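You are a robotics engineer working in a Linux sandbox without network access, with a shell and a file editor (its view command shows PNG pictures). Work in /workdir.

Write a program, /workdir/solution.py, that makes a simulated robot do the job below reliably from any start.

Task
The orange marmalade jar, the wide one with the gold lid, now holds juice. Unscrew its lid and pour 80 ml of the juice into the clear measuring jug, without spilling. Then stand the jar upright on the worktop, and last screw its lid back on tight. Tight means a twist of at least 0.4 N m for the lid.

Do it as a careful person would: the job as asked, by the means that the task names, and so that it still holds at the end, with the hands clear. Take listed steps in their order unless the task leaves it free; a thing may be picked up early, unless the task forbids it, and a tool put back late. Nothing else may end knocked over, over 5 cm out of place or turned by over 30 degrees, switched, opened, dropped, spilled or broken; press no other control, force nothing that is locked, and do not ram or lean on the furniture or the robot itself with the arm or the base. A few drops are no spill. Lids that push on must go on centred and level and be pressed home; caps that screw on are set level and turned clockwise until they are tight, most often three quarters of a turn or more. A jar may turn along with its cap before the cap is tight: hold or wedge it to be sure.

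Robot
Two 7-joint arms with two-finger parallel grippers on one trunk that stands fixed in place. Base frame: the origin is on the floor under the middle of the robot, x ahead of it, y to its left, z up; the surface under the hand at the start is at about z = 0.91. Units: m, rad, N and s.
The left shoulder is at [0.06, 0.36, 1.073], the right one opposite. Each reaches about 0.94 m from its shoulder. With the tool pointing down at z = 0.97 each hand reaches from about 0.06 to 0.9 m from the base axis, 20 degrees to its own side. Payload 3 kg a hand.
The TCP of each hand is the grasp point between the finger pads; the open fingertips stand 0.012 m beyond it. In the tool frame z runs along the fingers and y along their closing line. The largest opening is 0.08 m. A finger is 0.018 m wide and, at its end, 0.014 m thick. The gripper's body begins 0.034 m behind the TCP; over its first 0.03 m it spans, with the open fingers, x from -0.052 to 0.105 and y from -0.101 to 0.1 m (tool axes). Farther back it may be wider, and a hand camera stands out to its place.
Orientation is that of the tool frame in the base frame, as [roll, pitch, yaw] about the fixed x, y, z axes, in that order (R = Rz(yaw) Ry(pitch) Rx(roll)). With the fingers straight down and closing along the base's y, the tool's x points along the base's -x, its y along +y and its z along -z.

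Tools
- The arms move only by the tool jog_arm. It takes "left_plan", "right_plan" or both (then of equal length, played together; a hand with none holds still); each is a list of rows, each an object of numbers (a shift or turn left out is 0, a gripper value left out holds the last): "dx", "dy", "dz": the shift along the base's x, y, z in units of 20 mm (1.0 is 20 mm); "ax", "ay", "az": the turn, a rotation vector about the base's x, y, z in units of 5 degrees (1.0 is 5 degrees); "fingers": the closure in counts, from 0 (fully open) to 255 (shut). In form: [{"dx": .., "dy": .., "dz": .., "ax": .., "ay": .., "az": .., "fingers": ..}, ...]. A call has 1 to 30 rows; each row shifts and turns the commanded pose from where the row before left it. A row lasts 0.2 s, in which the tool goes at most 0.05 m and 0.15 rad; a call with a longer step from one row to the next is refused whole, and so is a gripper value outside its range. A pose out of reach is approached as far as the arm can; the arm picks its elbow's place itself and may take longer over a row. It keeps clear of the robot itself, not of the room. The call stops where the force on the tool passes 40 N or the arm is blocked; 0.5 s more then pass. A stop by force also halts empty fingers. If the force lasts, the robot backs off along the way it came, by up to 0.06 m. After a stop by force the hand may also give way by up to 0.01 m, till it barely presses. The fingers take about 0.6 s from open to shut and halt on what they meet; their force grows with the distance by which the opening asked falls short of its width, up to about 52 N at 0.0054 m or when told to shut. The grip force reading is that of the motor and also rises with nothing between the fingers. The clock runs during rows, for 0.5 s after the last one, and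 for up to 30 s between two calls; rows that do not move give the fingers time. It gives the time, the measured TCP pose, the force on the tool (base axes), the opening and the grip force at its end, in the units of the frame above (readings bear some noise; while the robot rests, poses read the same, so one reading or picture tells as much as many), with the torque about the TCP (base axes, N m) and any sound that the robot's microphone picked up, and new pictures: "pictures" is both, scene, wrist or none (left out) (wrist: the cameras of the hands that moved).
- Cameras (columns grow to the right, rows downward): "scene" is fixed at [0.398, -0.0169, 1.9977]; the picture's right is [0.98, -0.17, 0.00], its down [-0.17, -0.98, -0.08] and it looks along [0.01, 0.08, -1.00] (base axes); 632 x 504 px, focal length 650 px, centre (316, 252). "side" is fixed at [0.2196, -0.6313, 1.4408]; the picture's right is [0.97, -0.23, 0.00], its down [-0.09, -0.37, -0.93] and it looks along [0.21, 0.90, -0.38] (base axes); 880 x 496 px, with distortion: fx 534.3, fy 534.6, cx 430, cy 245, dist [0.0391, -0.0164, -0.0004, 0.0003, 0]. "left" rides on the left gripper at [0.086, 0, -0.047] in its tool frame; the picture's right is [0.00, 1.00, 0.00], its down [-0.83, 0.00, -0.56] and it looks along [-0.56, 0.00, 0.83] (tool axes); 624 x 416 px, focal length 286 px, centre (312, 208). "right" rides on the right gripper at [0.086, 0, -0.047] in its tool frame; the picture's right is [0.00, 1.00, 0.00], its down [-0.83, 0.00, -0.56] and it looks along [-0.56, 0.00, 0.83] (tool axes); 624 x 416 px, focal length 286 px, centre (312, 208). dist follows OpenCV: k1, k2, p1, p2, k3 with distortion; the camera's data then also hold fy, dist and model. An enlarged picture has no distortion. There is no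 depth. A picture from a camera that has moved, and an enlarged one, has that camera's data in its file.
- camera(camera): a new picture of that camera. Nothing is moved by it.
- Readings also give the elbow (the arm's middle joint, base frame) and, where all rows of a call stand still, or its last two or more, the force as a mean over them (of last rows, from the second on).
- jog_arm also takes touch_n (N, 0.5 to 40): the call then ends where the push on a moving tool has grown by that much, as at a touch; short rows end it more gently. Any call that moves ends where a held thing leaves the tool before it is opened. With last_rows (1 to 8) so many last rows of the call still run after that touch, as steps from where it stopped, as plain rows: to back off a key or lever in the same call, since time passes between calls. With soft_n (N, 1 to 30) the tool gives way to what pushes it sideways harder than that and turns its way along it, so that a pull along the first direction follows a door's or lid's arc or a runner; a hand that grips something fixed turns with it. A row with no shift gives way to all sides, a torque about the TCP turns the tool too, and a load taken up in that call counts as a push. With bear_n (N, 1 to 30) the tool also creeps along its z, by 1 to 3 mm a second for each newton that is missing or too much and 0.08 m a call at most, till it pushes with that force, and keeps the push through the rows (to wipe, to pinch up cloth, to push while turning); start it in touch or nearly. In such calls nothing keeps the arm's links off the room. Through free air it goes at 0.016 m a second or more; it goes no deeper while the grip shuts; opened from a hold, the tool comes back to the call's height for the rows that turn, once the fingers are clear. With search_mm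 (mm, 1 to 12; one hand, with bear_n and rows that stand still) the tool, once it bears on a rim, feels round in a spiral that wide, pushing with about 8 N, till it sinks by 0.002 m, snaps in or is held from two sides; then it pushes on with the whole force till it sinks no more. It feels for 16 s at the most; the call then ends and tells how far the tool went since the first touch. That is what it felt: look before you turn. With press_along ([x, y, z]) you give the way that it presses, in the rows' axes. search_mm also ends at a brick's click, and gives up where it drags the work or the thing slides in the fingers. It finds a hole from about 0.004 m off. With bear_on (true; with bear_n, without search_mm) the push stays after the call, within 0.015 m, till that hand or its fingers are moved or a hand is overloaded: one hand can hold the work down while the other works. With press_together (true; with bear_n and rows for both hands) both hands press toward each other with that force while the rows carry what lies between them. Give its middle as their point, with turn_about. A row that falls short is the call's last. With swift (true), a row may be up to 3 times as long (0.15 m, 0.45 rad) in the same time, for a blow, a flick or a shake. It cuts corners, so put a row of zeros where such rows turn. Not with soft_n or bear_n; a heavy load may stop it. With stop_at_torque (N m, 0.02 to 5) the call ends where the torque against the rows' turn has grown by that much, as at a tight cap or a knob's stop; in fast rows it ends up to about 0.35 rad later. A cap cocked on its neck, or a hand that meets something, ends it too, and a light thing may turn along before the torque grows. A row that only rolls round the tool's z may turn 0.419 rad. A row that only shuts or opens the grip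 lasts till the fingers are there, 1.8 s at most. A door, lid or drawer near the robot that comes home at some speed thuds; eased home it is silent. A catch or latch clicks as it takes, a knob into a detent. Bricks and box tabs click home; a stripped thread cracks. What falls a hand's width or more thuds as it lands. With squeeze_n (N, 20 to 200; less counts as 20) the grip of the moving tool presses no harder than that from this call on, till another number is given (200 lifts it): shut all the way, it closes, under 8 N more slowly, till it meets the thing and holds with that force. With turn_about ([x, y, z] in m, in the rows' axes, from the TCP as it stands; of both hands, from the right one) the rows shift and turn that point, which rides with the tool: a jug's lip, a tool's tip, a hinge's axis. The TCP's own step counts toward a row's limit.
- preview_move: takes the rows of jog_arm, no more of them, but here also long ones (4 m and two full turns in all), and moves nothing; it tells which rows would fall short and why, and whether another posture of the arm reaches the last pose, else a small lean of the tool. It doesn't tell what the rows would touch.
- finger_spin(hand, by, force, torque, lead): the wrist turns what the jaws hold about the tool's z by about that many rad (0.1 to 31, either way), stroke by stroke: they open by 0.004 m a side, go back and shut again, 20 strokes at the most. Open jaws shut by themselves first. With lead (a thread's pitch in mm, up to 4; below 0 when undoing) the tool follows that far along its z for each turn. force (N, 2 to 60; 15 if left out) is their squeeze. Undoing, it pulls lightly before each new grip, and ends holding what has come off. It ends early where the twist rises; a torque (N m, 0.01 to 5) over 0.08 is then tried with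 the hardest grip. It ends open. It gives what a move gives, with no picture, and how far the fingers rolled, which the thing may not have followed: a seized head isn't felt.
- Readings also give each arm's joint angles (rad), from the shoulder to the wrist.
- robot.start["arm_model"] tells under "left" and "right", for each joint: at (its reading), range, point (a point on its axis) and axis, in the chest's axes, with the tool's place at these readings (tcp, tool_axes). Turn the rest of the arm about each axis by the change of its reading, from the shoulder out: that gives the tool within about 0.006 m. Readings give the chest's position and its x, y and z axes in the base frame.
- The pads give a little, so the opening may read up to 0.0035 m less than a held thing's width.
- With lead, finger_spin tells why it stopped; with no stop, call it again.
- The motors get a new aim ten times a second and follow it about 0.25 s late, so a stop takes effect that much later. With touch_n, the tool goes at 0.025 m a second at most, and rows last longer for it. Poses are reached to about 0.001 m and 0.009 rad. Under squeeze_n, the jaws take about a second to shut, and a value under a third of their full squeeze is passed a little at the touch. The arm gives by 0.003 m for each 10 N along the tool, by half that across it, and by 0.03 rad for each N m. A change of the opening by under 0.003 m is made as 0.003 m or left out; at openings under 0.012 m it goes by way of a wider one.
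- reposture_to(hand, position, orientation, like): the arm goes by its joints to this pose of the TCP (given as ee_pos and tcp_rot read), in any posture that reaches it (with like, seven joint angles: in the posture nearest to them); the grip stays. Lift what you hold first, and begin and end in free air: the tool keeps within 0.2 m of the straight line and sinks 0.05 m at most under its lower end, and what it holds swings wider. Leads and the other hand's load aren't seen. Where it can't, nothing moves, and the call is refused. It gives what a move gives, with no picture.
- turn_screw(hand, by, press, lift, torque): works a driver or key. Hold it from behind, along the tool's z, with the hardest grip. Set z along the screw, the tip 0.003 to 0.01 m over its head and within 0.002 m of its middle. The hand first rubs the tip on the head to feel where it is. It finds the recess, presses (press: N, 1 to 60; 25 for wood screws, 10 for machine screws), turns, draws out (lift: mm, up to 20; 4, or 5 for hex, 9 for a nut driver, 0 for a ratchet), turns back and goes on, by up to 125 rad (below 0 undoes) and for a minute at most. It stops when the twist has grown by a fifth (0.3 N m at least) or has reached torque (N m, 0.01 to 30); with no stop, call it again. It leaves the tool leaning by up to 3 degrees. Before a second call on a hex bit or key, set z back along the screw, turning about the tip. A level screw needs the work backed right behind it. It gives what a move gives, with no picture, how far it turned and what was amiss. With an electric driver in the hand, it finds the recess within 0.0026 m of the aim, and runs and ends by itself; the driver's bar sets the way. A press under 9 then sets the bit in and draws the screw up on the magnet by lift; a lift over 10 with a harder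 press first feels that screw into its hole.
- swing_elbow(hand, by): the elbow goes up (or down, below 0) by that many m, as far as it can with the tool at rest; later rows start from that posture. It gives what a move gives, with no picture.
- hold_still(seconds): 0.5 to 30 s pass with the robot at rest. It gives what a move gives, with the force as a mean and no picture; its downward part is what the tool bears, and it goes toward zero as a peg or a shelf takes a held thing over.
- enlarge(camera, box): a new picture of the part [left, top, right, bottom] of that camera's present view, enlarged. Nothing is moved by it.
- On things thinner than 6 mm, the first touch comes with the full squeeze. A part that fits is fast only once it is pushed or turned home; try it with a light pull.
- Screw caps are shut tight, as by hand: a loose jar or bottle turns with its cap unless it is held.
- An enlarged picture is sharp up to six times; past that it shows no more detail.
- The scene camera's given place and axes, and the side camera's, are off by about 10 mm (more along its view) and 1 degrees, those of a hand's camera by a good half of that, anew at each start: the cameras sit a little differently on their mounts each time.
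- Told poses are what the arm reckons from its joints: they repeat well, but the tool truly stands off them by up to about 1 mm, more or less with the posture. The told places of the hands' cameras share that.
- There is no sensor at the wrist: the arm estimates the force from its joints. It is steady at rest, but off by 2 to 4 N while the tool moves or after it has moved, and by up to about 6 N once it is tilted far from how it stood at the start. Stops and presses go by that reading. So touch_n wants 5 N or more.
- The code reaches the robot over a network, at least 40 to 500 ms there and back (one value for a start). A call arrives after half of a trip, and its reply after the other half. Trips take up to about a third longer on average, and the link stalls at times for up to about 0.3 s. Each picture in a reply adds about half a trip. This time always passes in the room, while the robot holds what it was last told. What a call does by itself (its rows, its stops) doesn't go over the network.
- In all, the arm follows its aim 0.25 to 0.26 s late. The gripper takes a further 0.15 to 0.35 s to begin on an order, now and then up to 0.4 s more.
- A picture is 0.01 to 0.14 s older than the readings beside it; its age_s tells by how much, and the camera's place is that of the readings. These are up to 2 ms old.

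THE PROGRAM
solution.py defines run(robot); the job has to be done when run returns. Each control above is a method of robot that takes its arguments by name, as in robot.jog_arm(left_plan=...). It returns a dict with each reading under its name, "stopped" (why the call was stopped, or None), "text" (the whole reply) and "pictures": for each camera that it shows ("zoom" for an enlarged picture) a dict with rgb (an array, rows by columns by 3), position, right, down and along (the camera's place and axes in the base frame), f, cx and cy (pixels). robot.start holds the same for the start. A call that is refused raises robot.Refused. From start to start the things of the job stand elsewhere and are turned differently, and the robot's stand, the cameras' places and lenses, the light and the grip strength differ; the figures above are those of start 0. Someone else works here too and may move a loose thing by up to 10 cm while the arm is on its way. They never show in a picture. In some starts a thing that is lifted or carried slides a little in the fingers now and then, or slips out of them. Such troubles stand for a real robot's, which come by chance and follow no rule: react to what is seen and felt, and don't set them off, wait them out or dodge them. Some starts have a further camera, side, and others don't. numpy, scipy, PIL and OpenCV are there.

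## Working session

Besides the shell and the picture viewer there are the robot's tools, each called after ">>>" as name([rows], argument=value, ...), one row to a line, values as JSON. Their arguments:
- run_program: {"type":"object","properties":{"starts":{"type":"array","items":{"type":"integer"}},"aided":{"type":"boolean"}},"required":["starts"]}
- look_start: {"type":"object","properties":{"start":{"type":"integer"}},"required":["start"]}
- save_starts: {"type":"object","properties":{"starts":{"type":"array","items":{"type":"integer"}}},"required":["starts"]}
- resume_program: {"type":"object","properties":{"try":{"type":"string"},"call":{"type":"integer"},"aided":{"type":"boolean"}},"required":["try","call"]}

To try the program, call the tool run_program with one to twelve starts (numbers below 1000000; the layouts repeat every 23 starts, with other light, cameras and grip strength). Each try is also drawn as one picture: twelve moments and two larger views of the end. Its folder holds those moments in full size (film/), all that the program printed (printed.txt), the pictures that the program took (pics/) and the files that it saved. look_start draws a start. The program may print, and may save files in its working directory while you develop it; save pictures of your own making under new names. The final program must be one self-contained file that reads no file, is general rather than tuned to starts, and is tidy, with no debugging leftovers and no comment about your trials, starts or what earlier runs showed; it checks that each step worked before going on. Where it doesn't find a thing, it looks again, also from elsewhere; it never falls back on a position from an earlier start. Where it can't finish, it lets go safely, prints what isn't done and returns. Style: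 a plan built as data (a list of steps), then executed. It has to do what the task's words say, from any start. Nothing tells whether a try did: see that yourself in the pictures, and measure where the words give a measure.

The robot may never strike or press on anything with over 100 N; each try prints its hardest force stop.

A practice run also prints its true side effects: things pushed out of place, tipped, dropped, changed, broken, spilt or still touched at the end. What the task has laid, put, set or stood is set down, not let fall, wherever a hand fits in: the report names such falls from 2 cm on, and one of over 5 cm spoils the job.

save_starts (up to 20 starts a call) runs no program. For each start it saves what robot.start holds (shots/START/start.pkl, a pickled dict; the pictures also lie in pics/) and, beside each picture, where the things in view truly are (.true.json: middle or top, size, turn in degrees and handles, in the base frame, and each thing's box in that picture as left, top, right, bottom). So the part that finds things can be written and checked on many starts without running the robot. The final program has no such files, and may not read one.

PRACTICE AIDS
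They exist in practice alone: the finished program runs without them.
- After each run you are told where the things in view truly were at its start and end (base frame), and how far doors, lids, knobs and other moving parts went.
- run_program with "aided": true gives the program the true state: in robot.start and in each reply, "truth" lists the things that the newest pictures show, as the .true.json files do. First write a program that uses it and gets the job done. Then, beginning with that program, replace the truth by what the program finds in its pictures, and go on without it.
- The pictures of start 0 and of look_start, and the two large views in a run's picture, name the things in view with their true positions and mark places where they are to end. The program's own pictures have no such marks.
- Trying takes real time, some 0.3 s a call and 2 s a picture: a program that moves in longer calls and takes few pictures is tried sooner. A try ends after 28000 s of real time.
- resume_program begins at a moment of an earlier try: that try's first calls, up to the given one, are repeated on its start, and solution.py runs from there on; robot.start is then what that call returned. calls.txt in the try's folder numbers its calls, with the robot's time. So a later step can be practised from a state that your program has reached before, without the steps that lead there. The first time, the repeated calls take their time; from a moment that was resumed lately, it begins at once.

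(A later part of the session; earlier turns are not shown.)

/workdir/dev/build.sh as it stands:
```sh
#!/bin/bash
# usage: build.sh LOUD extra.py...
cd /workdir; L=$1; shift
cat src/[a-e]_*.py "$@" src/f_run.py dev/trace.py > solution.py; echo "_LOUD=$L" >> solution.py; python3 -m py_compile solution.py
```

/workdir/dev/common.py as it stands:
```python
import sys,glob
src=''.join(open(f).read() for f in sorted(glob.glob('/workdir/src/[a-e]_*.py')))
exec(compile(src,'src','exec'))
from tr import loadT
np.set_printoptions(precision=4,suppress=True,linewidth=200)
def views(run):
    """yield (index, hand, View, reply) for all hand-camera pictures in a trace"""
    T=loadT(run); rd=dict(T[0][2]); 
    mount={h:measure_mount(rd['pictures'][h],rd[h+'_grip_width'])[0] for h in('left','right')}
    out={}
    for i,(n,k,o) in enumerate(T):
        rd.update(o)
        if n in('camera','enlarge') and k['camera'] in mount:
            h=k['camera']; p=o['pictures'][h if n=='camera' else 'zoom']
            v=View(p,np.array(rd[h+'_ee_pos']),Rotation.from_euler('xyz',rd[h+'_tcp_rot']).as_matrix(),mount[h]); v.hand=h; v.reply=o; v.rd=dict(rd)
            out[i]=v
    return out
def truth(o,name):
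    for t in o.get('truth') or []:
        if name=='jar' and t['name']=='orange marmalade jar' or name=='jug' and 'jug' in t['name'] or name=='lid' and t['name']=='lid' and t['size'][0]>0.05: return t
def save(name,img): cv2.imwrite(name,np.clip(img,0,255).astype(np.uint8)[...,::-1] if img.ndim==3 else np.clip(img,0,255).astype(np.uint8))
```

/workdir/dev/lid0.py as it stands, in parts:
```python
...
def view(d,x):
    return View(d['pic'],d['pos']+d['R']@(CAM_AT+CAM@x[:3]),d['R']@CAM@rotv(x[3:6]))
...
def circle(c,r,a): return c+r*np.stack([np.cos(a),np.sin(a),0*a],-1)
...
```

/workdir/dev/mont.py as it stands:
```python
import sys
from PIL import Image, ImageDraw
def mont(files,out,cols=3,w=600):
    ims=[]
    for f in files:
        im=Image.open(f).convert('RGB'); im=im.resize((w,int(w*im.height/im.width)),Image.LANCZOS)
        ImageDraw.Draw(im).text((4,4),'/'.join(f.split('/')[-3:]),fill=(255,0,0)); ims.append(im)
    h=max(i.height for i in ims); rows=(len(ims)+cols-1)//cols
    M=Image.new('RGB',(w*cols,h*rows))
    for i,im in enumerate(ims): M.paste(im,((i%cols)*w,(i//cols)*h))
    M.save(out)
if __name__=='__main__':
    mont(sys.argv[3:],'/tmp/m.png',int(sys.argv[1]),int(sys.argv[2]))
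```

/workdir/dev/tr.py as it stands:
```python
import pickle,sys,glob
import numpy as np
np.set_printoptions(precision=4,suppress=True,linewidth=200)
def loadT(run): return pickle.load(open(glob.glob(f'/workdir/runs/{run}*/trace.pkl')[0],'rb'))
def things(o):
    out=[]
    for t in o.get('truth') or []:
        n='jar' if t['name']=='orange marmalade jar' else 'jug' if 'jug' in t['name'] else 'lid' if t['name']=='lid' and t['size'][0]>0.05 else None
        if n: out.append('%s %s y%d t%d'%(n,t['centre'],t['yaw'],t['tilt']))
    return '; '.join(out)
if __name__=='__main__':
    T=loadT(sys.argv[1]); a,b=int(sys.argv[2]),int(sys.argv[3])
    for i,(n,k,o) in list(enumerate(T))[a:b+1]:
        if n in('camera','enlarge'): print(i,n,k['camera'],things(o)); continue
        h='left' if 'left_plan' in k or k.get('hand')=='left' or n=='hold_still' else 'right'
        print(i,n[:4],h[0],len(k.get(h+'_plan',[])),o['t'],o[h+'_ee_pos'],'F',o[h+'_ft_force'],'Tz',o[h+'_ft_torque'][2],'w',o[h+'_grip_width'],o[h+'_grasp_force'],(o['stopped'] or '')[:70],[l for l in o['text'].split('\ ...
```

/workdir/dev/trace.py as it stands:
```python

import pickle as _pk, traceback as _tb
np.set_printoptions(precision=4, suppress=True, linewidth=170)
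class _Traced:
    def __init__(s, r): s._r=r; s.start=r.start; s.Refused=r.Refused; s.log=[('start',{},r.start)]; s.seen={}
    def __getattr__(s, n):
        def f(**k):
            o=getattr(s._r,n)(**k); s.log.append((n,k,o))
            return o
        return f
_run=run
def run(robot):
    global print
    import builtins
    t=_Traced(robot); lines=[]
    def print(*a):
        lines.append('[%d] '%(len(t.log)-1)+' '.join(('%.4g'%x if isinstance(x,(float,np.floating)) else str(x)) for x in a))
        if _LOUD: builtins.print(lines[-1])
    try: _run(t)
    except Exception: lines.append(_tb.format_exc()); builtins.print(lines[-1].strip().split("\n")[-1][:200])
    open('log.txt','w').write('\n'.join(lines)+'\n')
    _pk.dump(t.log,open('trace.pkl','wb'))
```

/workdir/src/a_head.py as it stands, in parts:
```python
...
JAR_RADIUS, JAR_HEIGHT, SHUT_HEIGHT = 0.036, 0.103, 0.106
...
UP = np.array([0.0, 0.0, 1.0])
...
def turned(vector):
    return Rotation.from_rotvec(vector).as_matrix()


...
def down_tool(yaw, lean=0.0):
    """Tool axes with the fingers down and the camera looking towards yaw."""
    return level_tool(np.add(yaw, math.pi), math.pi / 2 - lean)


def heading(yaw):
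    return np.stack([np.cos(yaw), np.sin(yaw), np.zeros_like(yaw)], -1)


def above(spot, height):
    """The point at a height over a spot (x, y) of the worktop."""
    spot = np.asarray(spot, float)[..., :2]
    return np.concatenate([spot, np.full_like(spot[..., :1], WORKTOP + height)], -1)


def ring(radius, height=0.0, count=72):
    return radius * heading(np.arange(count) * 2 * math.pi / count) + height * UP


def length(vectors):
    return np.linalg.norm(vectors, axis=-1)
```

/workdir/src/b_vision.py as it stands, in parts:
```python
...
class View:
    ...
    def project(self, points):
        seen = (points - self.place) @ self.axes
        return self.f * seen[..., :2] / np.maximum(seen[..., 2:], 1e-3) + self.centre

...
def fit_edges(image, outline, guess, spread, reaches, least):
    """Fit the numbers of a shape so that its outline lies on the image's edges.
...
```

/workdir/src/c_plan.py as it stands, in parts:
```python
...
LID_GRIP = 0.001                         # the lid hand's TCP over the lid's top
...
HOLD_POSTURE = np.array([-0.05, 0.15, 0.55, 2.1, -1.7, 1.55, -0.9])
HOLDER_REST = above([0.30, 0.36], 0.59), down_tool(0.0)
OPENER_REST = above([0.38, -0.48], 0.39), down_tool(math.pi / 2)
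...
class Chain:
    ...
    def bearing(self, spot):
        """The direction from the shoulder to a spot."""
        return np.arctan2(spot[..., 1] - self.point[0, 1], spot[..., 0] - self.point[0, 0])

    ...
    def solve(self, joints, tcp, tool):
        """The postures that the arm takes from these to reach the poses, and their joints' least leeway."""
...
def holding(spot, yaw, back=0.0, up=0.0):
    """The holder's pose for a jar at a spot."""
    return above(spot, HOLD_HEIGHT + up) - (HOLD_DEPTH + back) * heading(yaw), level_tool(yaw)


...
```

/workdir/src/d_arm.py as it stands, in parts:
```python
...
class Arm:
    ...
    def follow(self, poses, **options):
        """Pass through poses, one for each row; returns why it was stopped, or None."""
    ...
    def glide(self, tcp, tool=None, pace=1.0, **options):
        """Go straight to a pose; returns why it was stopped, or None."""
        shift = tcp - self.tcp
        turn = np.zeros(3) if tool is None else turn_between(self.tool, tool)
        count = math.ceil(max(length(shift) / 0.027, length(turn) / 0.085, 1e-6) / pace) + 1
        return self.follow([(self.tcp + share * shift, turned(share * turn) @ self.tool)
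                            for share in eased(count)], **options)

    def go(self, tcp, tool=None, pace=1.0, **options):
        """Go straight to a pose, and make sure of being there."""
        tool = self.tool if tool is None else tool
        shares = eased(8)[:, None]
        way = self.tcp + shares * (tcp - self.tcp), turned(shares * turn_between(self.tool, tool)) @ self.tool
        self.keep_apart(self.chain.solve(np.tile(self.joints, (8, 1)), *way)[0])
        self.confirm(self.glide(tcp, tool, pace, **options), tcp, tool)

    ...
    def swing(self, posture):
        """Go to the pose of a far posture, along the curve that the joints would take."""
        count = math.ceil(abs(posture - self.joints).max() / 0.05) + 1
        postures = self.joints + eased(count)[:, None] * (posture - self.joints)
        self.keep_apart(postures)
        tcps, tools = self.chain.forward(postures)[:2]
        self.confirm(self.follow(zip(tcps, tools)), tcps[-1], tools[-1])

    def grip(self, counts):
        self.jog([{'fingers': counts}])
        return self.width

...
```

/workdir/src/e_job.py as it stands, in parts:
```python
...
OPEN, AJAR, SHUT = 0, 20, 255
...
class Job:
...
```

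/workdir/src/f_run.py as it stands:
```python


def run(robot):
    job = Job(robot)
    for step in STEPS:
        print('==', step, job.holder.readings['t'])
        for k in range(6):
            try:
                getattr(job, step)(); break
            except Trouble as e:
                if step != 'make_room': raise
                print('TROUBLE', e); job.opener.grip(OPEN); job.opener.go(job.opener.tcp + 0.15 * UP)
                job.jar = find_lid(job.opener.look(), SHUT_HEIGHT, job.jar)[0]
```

View /tmp/m.png

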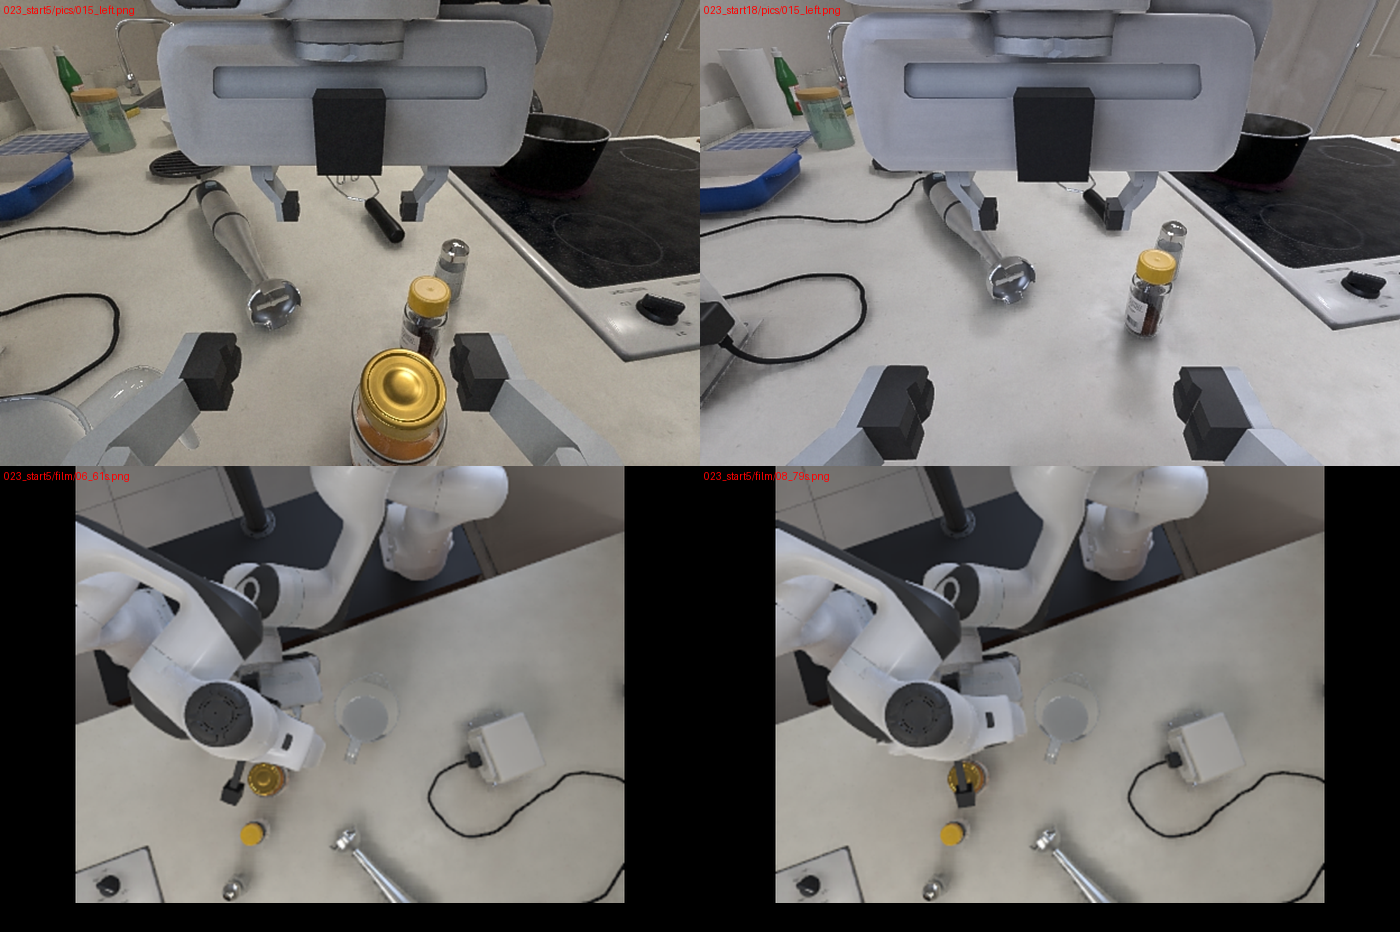

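```bash
cd /workdir; cat > dev/x4.py <<'EOF'
STEPS=['clear_test']
def clear_test(self):
    arm=self.opener; H=self.holder; J=np.array([0.42,-0.1]); yaw=math.radians(-10); up=0.17
    arm.go(*OPENER_REST); H.go(*HOLDER_REST)
    q,_=H.chain.solve((HOLD_POSTURE-np.eye(7)[0]*H.chain.bearing(J))[None],*holding(J,yaw,0,up)); H.swing(q[0]); H.go(*holding(J,yaw,0,up)); H.grip(30)
    arm.grip(AJAR); T=above(J,SHUT_HEIGHT+LID_GRIP+up); arm.keep_apart=lambda p:None
    Rf=lambda a:down_tool(yaw+math.radians(180+a))
    arm.go(T+0.08*UP,Rf(-90)); arm.go(T+0.08*UP,Rf(-45))
    def rel(): 
        x=H.tool.T@arm.tool[:,0]; return '%.0f'%np.degrees(np.arctan2(-x[1],x[2])), np.round(1000*H.tool.T@(arm.tcp-H.tcp),1)
    for off,dz in ((0.002,0),(0,0),(-0.002,0),(-0.005,0),(-0.005,0.004),(-0.005,0.008)):
        P=T+off*heading(yaw)+dz*UP
        arm.go(P+0.03*UP,Rf(-45)); arm.glide(P,Rf(-45),pace=0.3,touch_n=5)
        s=arm.follow([(P,Rf(a)) for a in range(-42,46,3)],touch_n=5)
        print('sweep',off,dz,bool(s),*rel()); arm.glide(arm.tcp+0.03*UP+0.003*heading(yaw))
    for a in (-20,0,20):
        P=T+0.012*heading(yaw); arm.go(P+0.03*UP,Rf(a)); arm.go(P,Rf(a))
        s=arm.glide(T-0.02*heading(yaw),Rf(a),pace=0.08,touch_n=5); print('back',bool(s),*rel(),arm.force); arm.glide(P); arm.glide(P+0.03*UP)
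Job.clear_test=clear_test
EOF
dev/build.sh True dev/x4.py
```

```text
(no output)
```

>>> run_program(starts=[5,18], aided=true)

```text
start 5: the program ran to its end; ended at 120 s after 48 calls; force stops 0; side effects: none; picture: runs/024_start5/film.png
truly, at the start (base frame, m): orange marmalade jar middle [0.477, -0.148, 0.961], turned -93.0 degrees; measuring jug middle [0.437, 0.065, 0.982], turned -39.0 degrees; main worktop top [0.69, 0.186, 0.91], turned 90.0 degrees; lid middle [0.565, -0.203, 1.004], turned 110.0 degrees; lid middle [0.477, -0.148, 1.009], turned -93.0 degrees; spice jar middle [0.565, -0.203, 0.96], turned 110.0 degrees; salt shaker middle [0.65, -0.273, 0.954], turned 90.0 degrees; blender plug middle [0.58, 0.247, 0.978], turned 0.0 degrees; blender rotor middle [0.643, -0.046, 0.942], turned to 0.0 degrees (shut 0.0, open 360.0); potato masher middle [0.888, -0.216, 0.939], turned 102.0 degrees
truly, at the end (base frame, m): orange marmalade jar middle [0.477, -0.148, 0.961], turned -93.0 degrees; measuring jug middle [0.437, 0.065, 0.982], turned -39.0 degrees; main worktop top [0.69, 0.186, 0.91], turned 90.0 degrees; lid middle [0.477, -0.148, 1.009], turned -93.0 degrees; lid middle [0.565, -0.203, 1.004], turned 110.0 degrees; spice jar middle [0.565, -0.203, 0.96], turned 110.0 degrees; blender rotor middle [0.643, -0.046, 0.942], turned to 0.0 degrees (shut 0.0, open 360.0); salt shaker middle [0.65, -0.273, 0.954], turned 90.0 degrees; blender plug middle [0.58, 0.247, 0.978], turned 0.0 degrees
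truly, parts that move: blender rotor turns from 0 (shut) to 360 (open) degrees: 0 at the start, 0 to 0 on the way, 0 at the end; front right burner knob turns from 0 (shut) to 245 (open) degrees: 230 at the start, 230 to 230 on the way, 230 at the end; back right burner knob turns from 0 (shut) to 245 (open) degrees: 0 at the start, 0 to 0 on the way, 0 at the end
[0] == clear_test 0
[12] sweep 0.002 0 False 45 [50.   0.2  6. ]
[16] sweep 0 0 False 45 [49.3  0.1  4.1]
[20] sweep -0.002 0 True -27 [49.6 -3.   2.7]
[24] sweep -0.005 0 True -26 [49.4 -5.2  1.4]
[28] sweep -0.005 0.004 False 45 [53.6 -4.3  0.7]
[32] sweep -0.005 0.008 False 45 [57.3 -4.5  0.5]
[36] back True -20 [48.8 -4.1  5.2] [-0.5 -0.5 -0.5]
[41] back True -0 [48.7 -4.6  2.7] [ 0.6 -1.3 -0.1]
[46] back True 19 [49.3 -4.7  5.2] [0.7 0.9 0.4]

start 18: the program ran to its end; ended at 120 s after 48 calls; force stops 0; side effects: none; picture: runs/024_start18/film.png
truly, at the start (base frame, m): orange marmalade jar middle [0.329, -0.02, 0.961], turned -61.0 degrees; measuring jug middle [0.352, 0.158, 0.982], turned -23.0 degrees; main worktop top [0.74, 0.136, 0.91], turned 90.0 degrees; lid middle [0.329, -0.02, 1.009], turned -61.0 degrees; blender plug middle [0.63, 0.197, 0.978], turned 0.0 degrees
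truly, at the end (base frame, m): orange marmalade jar middle [0.329, -0.02, 0.961], turned -61.0 degrees; measuring jug middle [0.352, 0.158, 0.982], turned -23.0 degrees; main worktop top [0.74, 0.136, 0.91], turned 90.0 degrees; lid middle [0.329, -0.02, 1.009], turned -61.0 degrees; lid middle [0.615, -0.249, 1.004], turned 110.0 degrees; spice jar middle [0.615, -0.249, 0.96], turned 110.0 degrees; blender plug middle [0.63, 0.197, 0.978], turned 0.0 degrees; salt shaker middle [0.7, -0.319, 0.954], turned 90.0 degrees
truly, parts that move: blender rotor turns from 0 (shut) to 360 (open) degrees: 0 at the start, 0 to 0 on the way, 0 at the end
[0] == clear_test 0
[12] sweep 0.002 0 False 45 [49.9 -0.8  5.5]
[16] sweep 0 0 False 46 [49.6 -1.   4.1]
[20] sweep -0.002 0 True -28 [49.8 -3.7  2.2]
[24] sweep -0.005 0 True -27 [49.4 -4.9 -0.3]
[28] sweep -0.005 0.004 False 45 [53.4 -3.8 -0.1]
[32] sweep -0.005 0.008 False 45 [57.9 -4.1  0.7]
[36] back True -20 [49.  -4.4  5.7] [-0.1 -1.2  0.5]
[41] back True 0 [48.9 -4.7  2.8] [ 1.  -0.6 -0.9]
[46] back True 20 [48.3 -4.7  5. ] [1.  0.3 0.2]
```

```bash
cd /workdir; grep -h "close\|seen" runs/020_start11/log.txt runs/020_start18/log.txt | cut -c1-100; grep "stroke\|pull\|park\|shot\|poured" runs/020_start18/log.txt | cut -c1-100 | tr '\n' ';'; ls runs/020_start18/pics | grep png | tr '\n' ' '; cd dev; python3 - <<'EOF'
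from common import *
T=loadT('020_start18')
ims=[o['pictures']['zoom']['rgb'] for n,k,o in T if n=='enlarge' and k['camera']=='side']
print(len(ims),ims[0].shape)
save('/tmp/m.png',np.vstack([np.hstack([i[:,130:750] for i in ims[:3]]),np.hstack([i[:,130:750] for i in ims[3:6]])]))
EOF
```

```text
[28] seen (array([ 0.3036, -0.12  ]), np.float32(0.99210715))
[30] seen (array([ 0.3034, -0.1201]), np.float32(0.99843436))
[32] close [ 0.3029 -0.1201  1.0165] 0.9722
[28] seen (array([ 0.3636, -0.0903]), np.float32(1.0001916))
[30] seen (array([ 0.3639, -0.0901]), np.float32(1.0049429))
[32] close [ 0.3639 -0.0906  1.0161] 0.9167
[46] stroke None [ 0.3628 -0.0905  1.0191] [0.4 2.1 2.8] 0.19;[50] stroke None [ 0.3633 -0.091   1.0199] [0.8 2.9 0.4] 0.29;[54] stroke None [ 0.3629 -0.091   1.0211] [0.4 0.4 1.4] 0.06;[55] pull [-0.0001  0.      0.0028] [0.1 0.8 0. ];[58] park [ 0.4539 -0.2006] 2.094 1.61;[65] shot table;[70] shot 0;[73] shot 20;[76] shot 35;[79] shot 45;[84] poured 64;[87] shot 45;[91] shot 30;[97] poured 70;[100] shot 45;[104] shot 30;[110] poured 75;[113] shot 45;[117] shot 30;[123] poured 80;[126] shot 45;[130] shot 30;[136] poured 84;[139] shot 45;[143] shot 30;[149] poured 88;[152] shot 45;[156] shot 30;[160] shot 0;000_left.png 000_right.png 000_scene.png 000_side.png 003_left.png 004_right.png 008_left.png 009_right.png 013_right.png 016_right.png 028_right.png 035_left.png 038_left.png 040_left.png 045_left.png 049_right.png 051_right.png 056_right.png 072_right.png 074_left.png 085_left.png 086_zoom.png 091_left.png 092_zoom.png 094_left.png 095_zoom.png 098_left.png 099_zoom.png 101_left.png 102_zoom.png 107_left.png 110_left.png 111_zoom.png 115_left.png 116_zoom.png 117_zoom.png 122_left.png 125_left.png 126_zoom.png 130_left.png 131_zoom.png 132_zoom.png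 137_left.png 140_left.png 141_zoom.png 144_left.png 146_zoom.png 147_zoom.png 152_left.png 155_left.png 156_zoom.png 159_left.png 160_zoom.png 161_zoom.png 166_left.png 170_left.png 171_zoom.png 174_left.png 175_zoom.png 176_zoom.png 181_left.png 184_left.png 185_zoom.png 188_left.png 189_zoom.png 190_zoom.png 193_left.png 194_zoom.png 6 (497, 880, 3)
```

View /tmp/m.png

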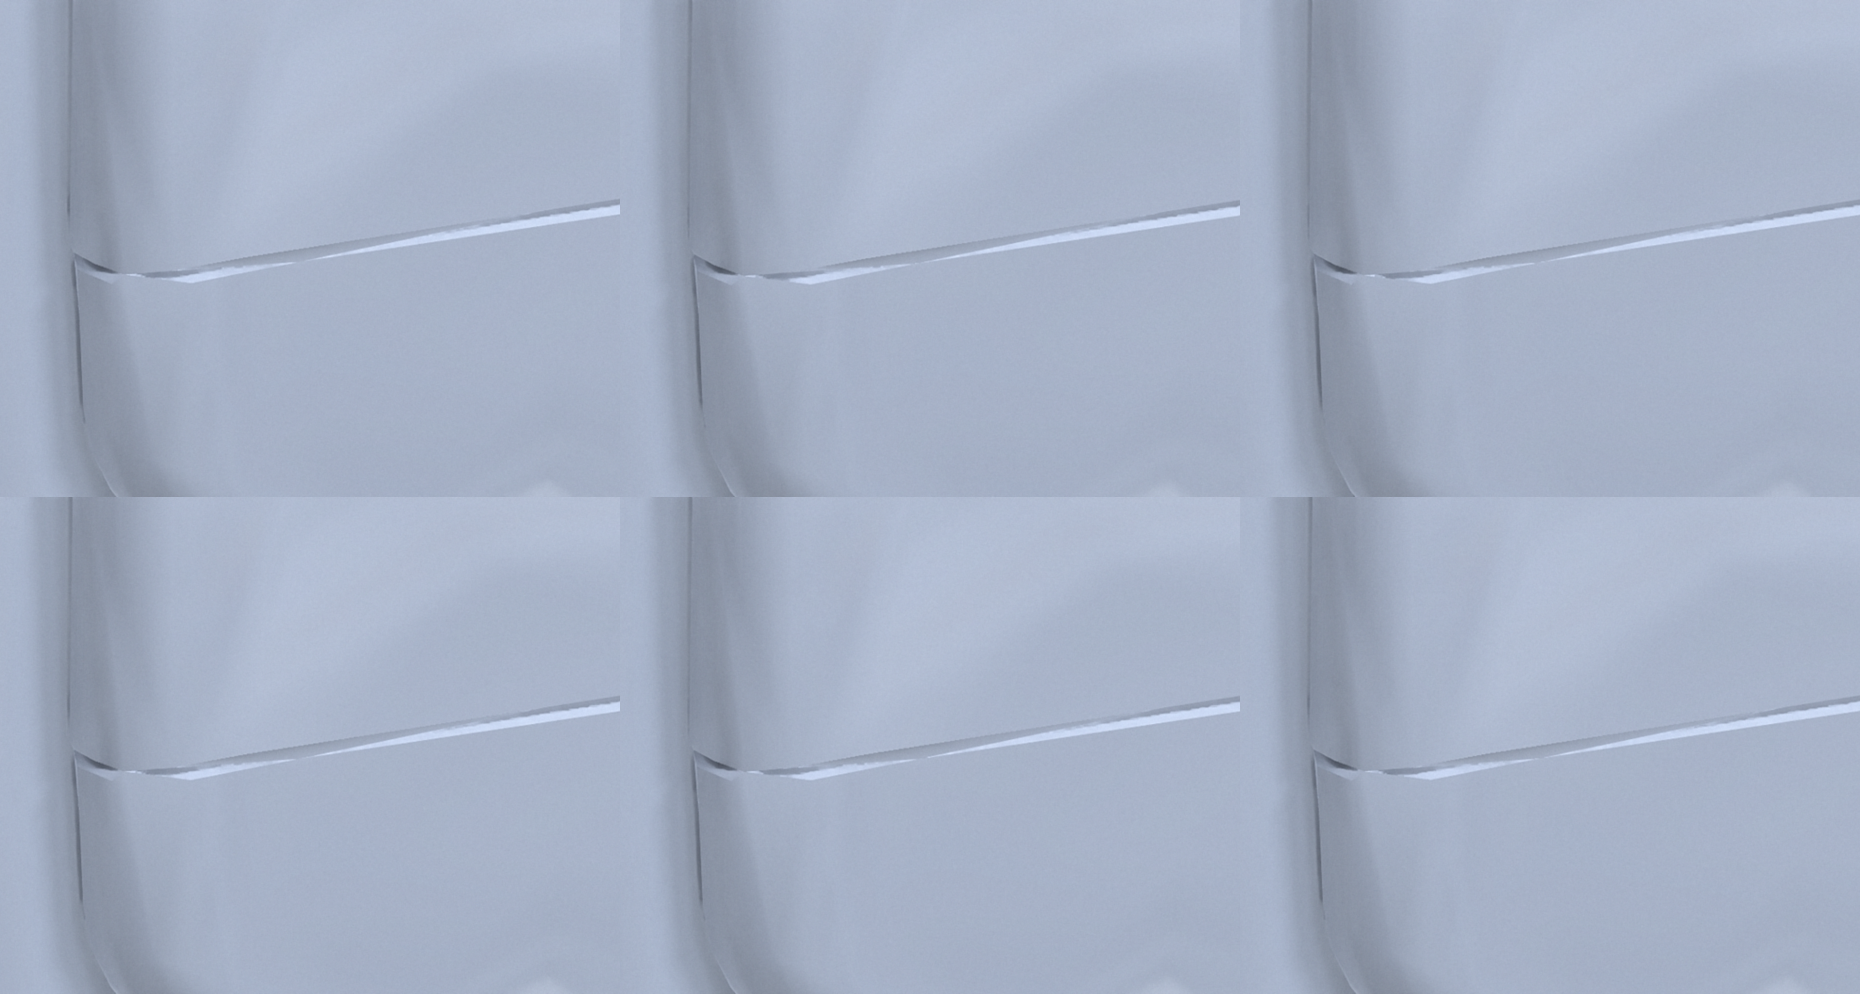

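```bash
cd /workdir/dev; P=../runs/020_start18/pics; python3 mont.py 3 624 $P/085_left.png $P/094_left.png $P/098_left.png $P/101_left.png $P/137_left.png $P/140_left.png $P/144_left.png $P/181_left.png $P/188_left.png
```

```text
(no output)
```

View /tmp/m.png

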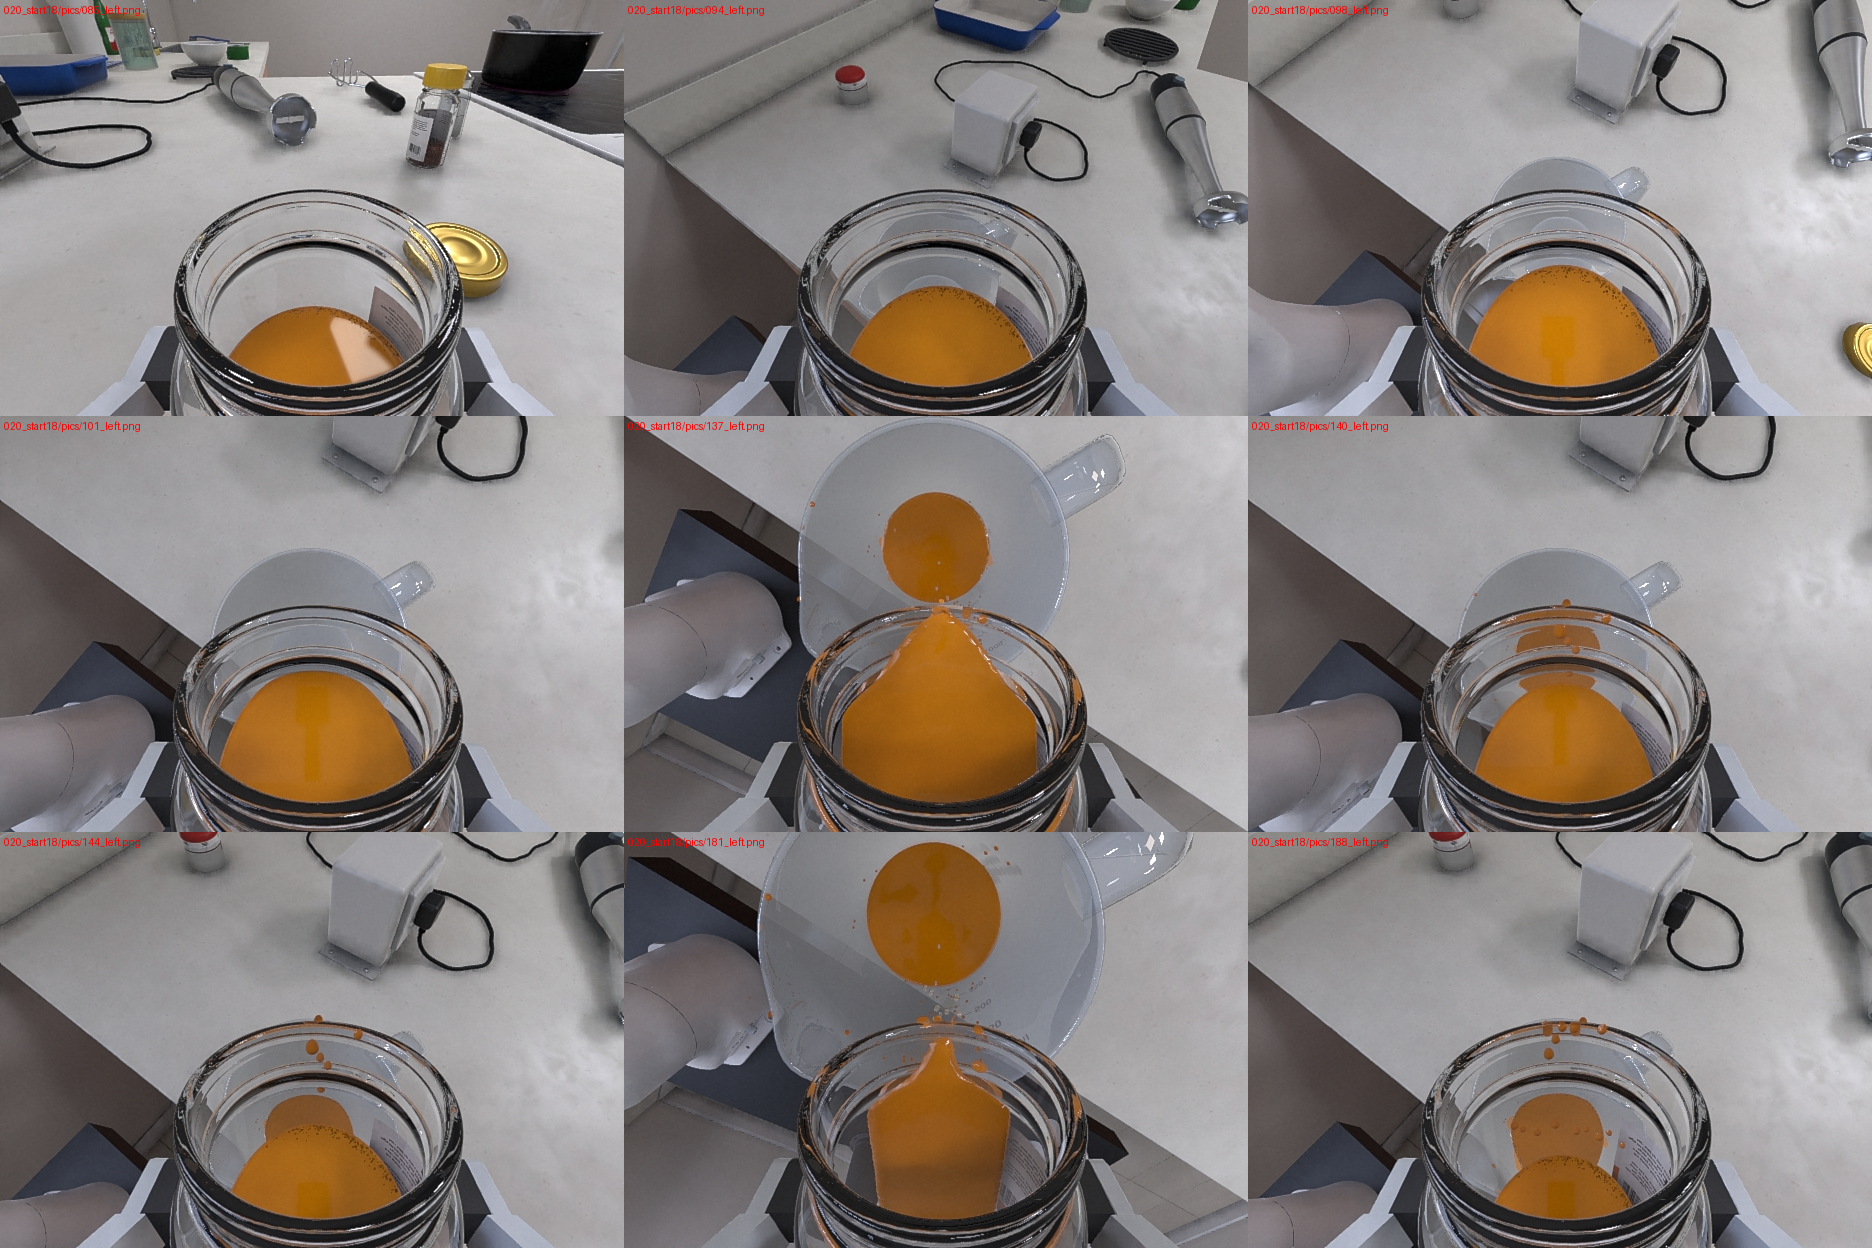

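```bash
cd /workdir/dev; python3 - <<'EOF'
from common import *
V=views('020_start18')
print([(i,round(np.degrees(-np.arcsin(v.tool[2,2])),1)) for i,v in V.items() if i>60 and v.hand=='left'])
ims=[]
for i in (66,77,182-22):
    if i not in V: continue
    v=V[i]; im=v.rgb.copy()
    top=v.tcp+v.tool@[0.046,0,0.002]; ax=v.tool@np.array([[0,0,1],[0,-1,0],[1,0,0]]).T
    im=cv2.resize(im[170:,150:480],None,fx=3,fy=3,interpolation=cv2.INTER_CUBIC)
    for r in (0.0245,0.028):
        for p in v.project(top+ring(r,0,120)@ax.T): cv2.circle(im,(int((p[0]-150+.5)*3),int((p[1]-170+.5)*3)),2,(0,255,0),-1)
    ims.append(im)
save('/tmp/m.png',np.hstack(ims[:2]))
EOF
```

```text
[(66, np.float64(0.0)), (67, np.float64(0.0)), (71, np.float64(0.0)), (72, np.float64(0.0)), (74, np.float64(19.9)), (75, np.float64(19.9)), (77, np.float64(35.3)), (78, np.float64(35.3)), (80, np.float64(44.7)), (81, np.float64(44.7)), (85, np.float64(64.1)), (88, np.float64(45.2)), (89, np.float64(45.2)), (92, np.float64(30.0)), (93, np.float64(30.0)), (98, np.float64(70.0)), (101, np.float64(45.4)), (102, np.float64(45.4)), (105, np.float64(29.9)), (106, np.float64(29.9)), (111, np.float64(74.7)), (114, np.float64(45.1)), (115, np.float64(45.1)), (118, np.float64(30.1)), (119, np.float64(30.1)), (124, np.float64(79.9)), (127, np.float64(45.0)), (128, np.float64(45.0)), (131, np.float64(30.0)), (132, np.float64(30.0)), (137, np.float64(83.6)), (140, np.float64(45.5)), (141, np.float64(45.5)), (144, np.float64(29.8)), (145, np.float64(29.8)), (150, np.float64(87.9)), (153, np.float64(45.1)), (154, np.float64(45.1)), (157, np.float64(30.2)), (158, np.float64(30.2)), (161, np.float64(0.0)), (162, np.float64(0.0))]
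```

View /tmp/m.png

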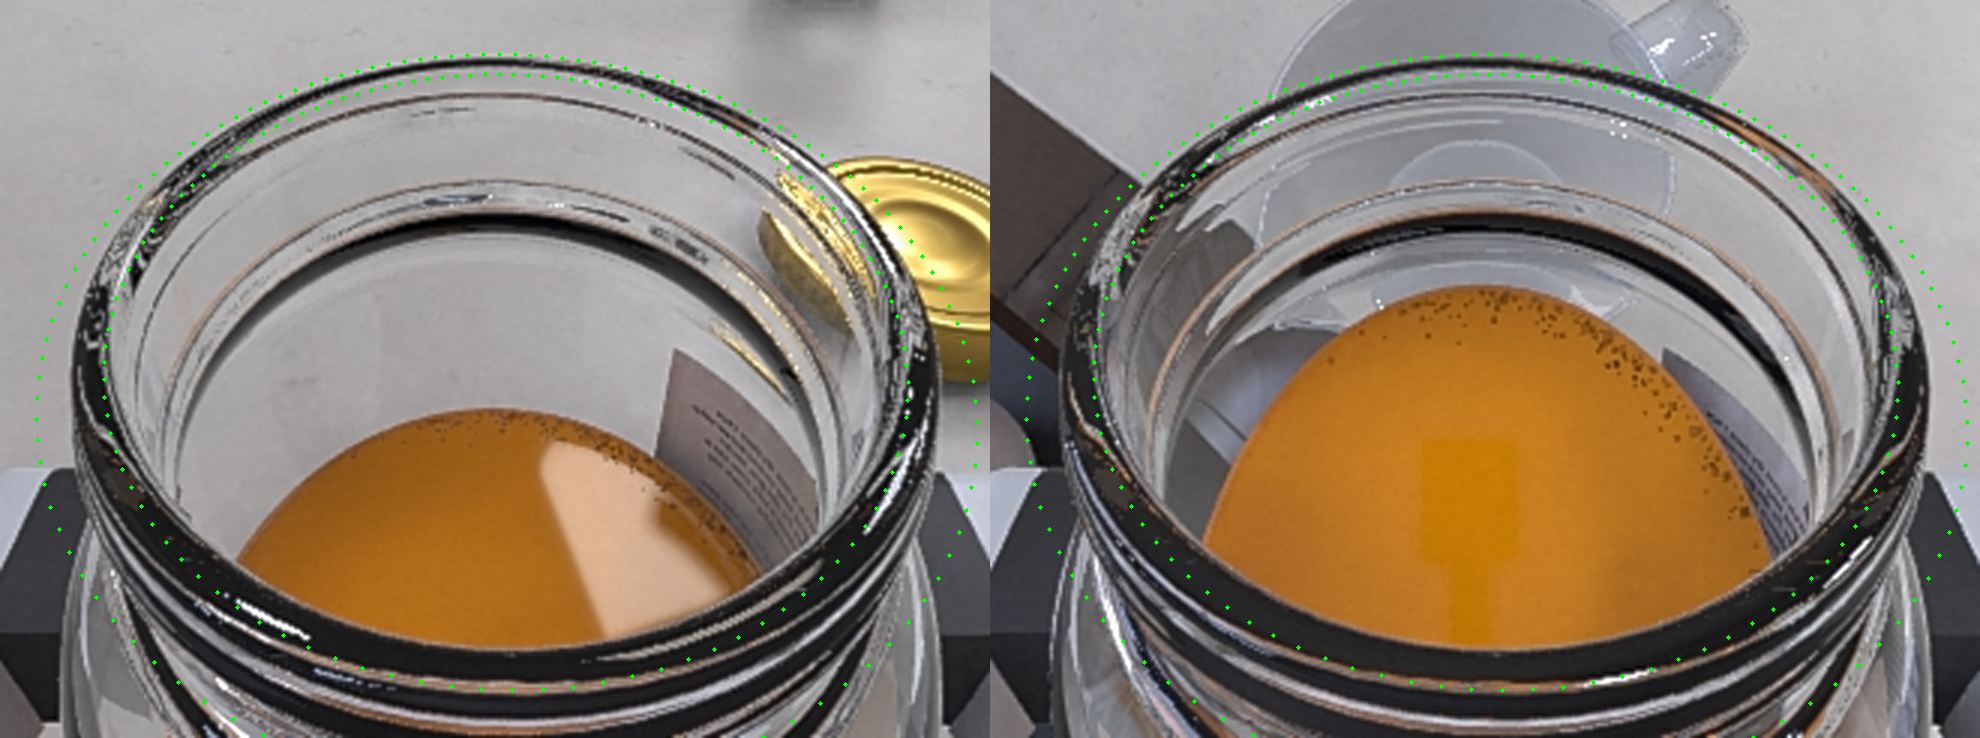

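```bash
cd /workdir/dev; cat > t15.py <<'EOF'
from common import *
UPRIGHT=np.array([[0,0,1],[0,-1,0],[1,0,0]]).T
def rim_outline(view,top,axes,R,a):
    way=heading(np.arange(90)*2*math.pi/90)
    far=way[:,0]
    pts=top+R*way@axes.T; tang=np.cross(UP,way)@axes.T
    n=np.cross(tang,pts-view.place); n/=length(n)[:,None]
    n*=np.sign((n*(way@axes.T+ (far[:,None])*0.9*axes[:,2])).sum(1))[:,None]
    sel=np.r_[far>-0.25, far<-0.2]
    P=np.vstack([pts+a*n,pts-a*n])[sel]; C=np.vstack([pts,pts])[sel]
    p=view.project(P); c=view.project(C)
    t=view.project(C+1e-4*np.vstack([tang,tang])[sel])-c
    N=t[:,::-1]*[1,-1]; N*=(np.sign(((p-c)*N).sum(1))/length(N))[:,None]
    return p,N
if __name__=='__main__':
  V=views('020_start18')
  for i,v in V.items():
    if i<60 or v.hand!='left': continue
    ax=v.tool@UPRIGHT
    def out(x): return rim_outline(v,v.tcp+ax@x[:3],ax@turned([0,x[3],0]),x[4],x[5])
    k=v.f/286
    x,sh=fit_edges(v.grey,out,[0.002,0,0.0447,0,0.0245,0.0012],np.array([.003,.003,.0001,.05,.003,.001]),np.array((10,6,4,3))*(1 if k<1.5 else 1.5),0.06)
    print(i,'%.0f'%np.degrees(-np.arcsin(v.tool[2,2])),'%.1f'%k,np.round(1000*x,2),'%.2f'%sh)
    if i in(77,157):
        im=cv2.resize(v.rgb[170:,150:480],None,fx=3,fy=3,interpolation=cv2.INTER_CUBIC)
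        for p in out(x)[0]: cv2.circle(im,(int((p[0]-150+.5)*3),int((p[1]-170+.5)*3)),2,(0,255,0),-1)
        save(f'/tmp/r{i}.png',im)
EOF
python3 t15.py; python3 mont.py 2 900 /tmp/r77.png /tmp/r157.png
```

```text
66 0 1.0 [ 5.53  0.02 44.71  0.44 26.02  0.05] 0.80
67 0 1.6 [ 5.44 -0.02 44.7   0.18 25.97  0.11] 0.85
71 0 1.0 [ 4.41  0.03 44.7  28.28 26.24  1.01] 0.90
72 0 1.6 [ 4.46  0.04 44.7  30.19 26.28  0.99] 0.89
74 20 1.0 [ 4.5   0.05 44.7  28.3  26.29  0.96] 0.91
75 20 1.6 [ 4.36  0.06 44.7  26.26 26.21  1.03] 0.93
77 35 1.0 [ 4.58 -0.01 44.7  26.73 26.27  0.88] 0.87
78 35 1.6 [ 4.59 -0.04 44.7  24.98 26.26  0.87] 0.87
80 45 1.0 [ 4.73 -0.05 44.7  23.5  26.27  0.75] 0.86
81 45 1.6 [ 4.77 -0.06 44.7  22.17 26.24  0.72] 0.86
85 64 1.0 [ 4.71  0.   44.7  29.71 26.34  0.75] 0.85
88 45 1.0 [ 4.59  0.   44.7  26.92 26.29  0.85] 0.88
89 45 1.6 [ 4.55  0.   44.7  23.21 26.22  0.85] 0.91
92 30 1.0 [ 4.45  0.04 44.7  27.57 26.27  0.97] 0.91
93 30 1.6 [ 4.39  0.04 44.7  25.77 26.22  1.01] 0.92
98 70 1.0 [ 3.89  0.07 44.7  29.82 25.94  1.13] 0.80
101 45 1.0 [ 4.72 -0.04 44.7  21.06 26.27  0.76] 0.88
102 45 1.6 [ 5.03  0.09 44.7   5.19 26.06  0.45] 0.89
105 30 1.0 [ 4.48  0.04 44.7  26.27 26.29  0.96] 0.92
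106 30 1.6 [ 4.42  0.05 44.7  24.5  26.26  0.99] 0.92
111 75 1.0 [ 4.59  0.02 44.7  33.67 26.3   0.83] 0.84
114 45 1.0 [ 4.57 -0.03 44.7  21.44 26.23  0.84] 0.85
115 45 1.6 [ 4.48  0.01 44.7  22.08 26.23  0.9 ] 0.87
118 30 1.0 [ 4.48  0.04 44.7  26.1  26.29  0.94] 0.91
119 30 1.6 [ 4.31  0.07 44.7  23.45 26.21  1.04] 0.93
124 80 1.0 [ 5.3   0.09 44.7  15.92 26.16  0.29] 0.70
127 45 1.0 [ 4.35  0.01 44.7  21.96 26.19  0.96] 0.85
128 45 1.6 [ 4.78 -0.05 44.7  18.51 26.28  0.71] 0.86
131 30 1.0 [ 4.44  0.03 44.7  24.19 26.27  0.96] 0.89
132 30 1.6 [ 4.33  0.07 44.7  21.9  26.21  1.03] 0.93
137 84 1.0 [ 4.82  0.42 44.7  -3.75 25.65  0.39] 0.82
140 45 1.0 [ 5.49 -0.01 44.71 -7.23 25.96 -0.02] 0.79
141 45 1.6 [ 4.68 -0.05 44.7  20.92 26.28  0.76] 0.86
144 30 1.0 [ 4.41  0.04 44.7  25.36 26.28  0.97] 0.90
145 30 1.6 [ 4.33  0.06 44.7  23.35 26.24  1.01] 0.95
150 88 1.0 [ 4.76  0.38 44.7  -6.98 25.61  0.42] 0.83
153 45 1.0 [ 4.7  -0.08 44.7  18.26 26.27  0.72] 0.83
154 45 1.6 [ 4.68 -0.05 44.7  17.47 26.26  0.75] 0.88
157 30 1.0 [ 4.44  0.03 44.7  24.54 26.3   0.94] 0.91
158 30 1.6 [ 4.35  0.05 44.7  21.74 26.23  0.99] 0.91
161 0 1.0 [ 4.45 -0.   44.7  26.56 26.33  0.96] 0.88
162 0 1.6 [ 4.39  0.06 44.7  23.74 26.25  0.98] 0.91
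```

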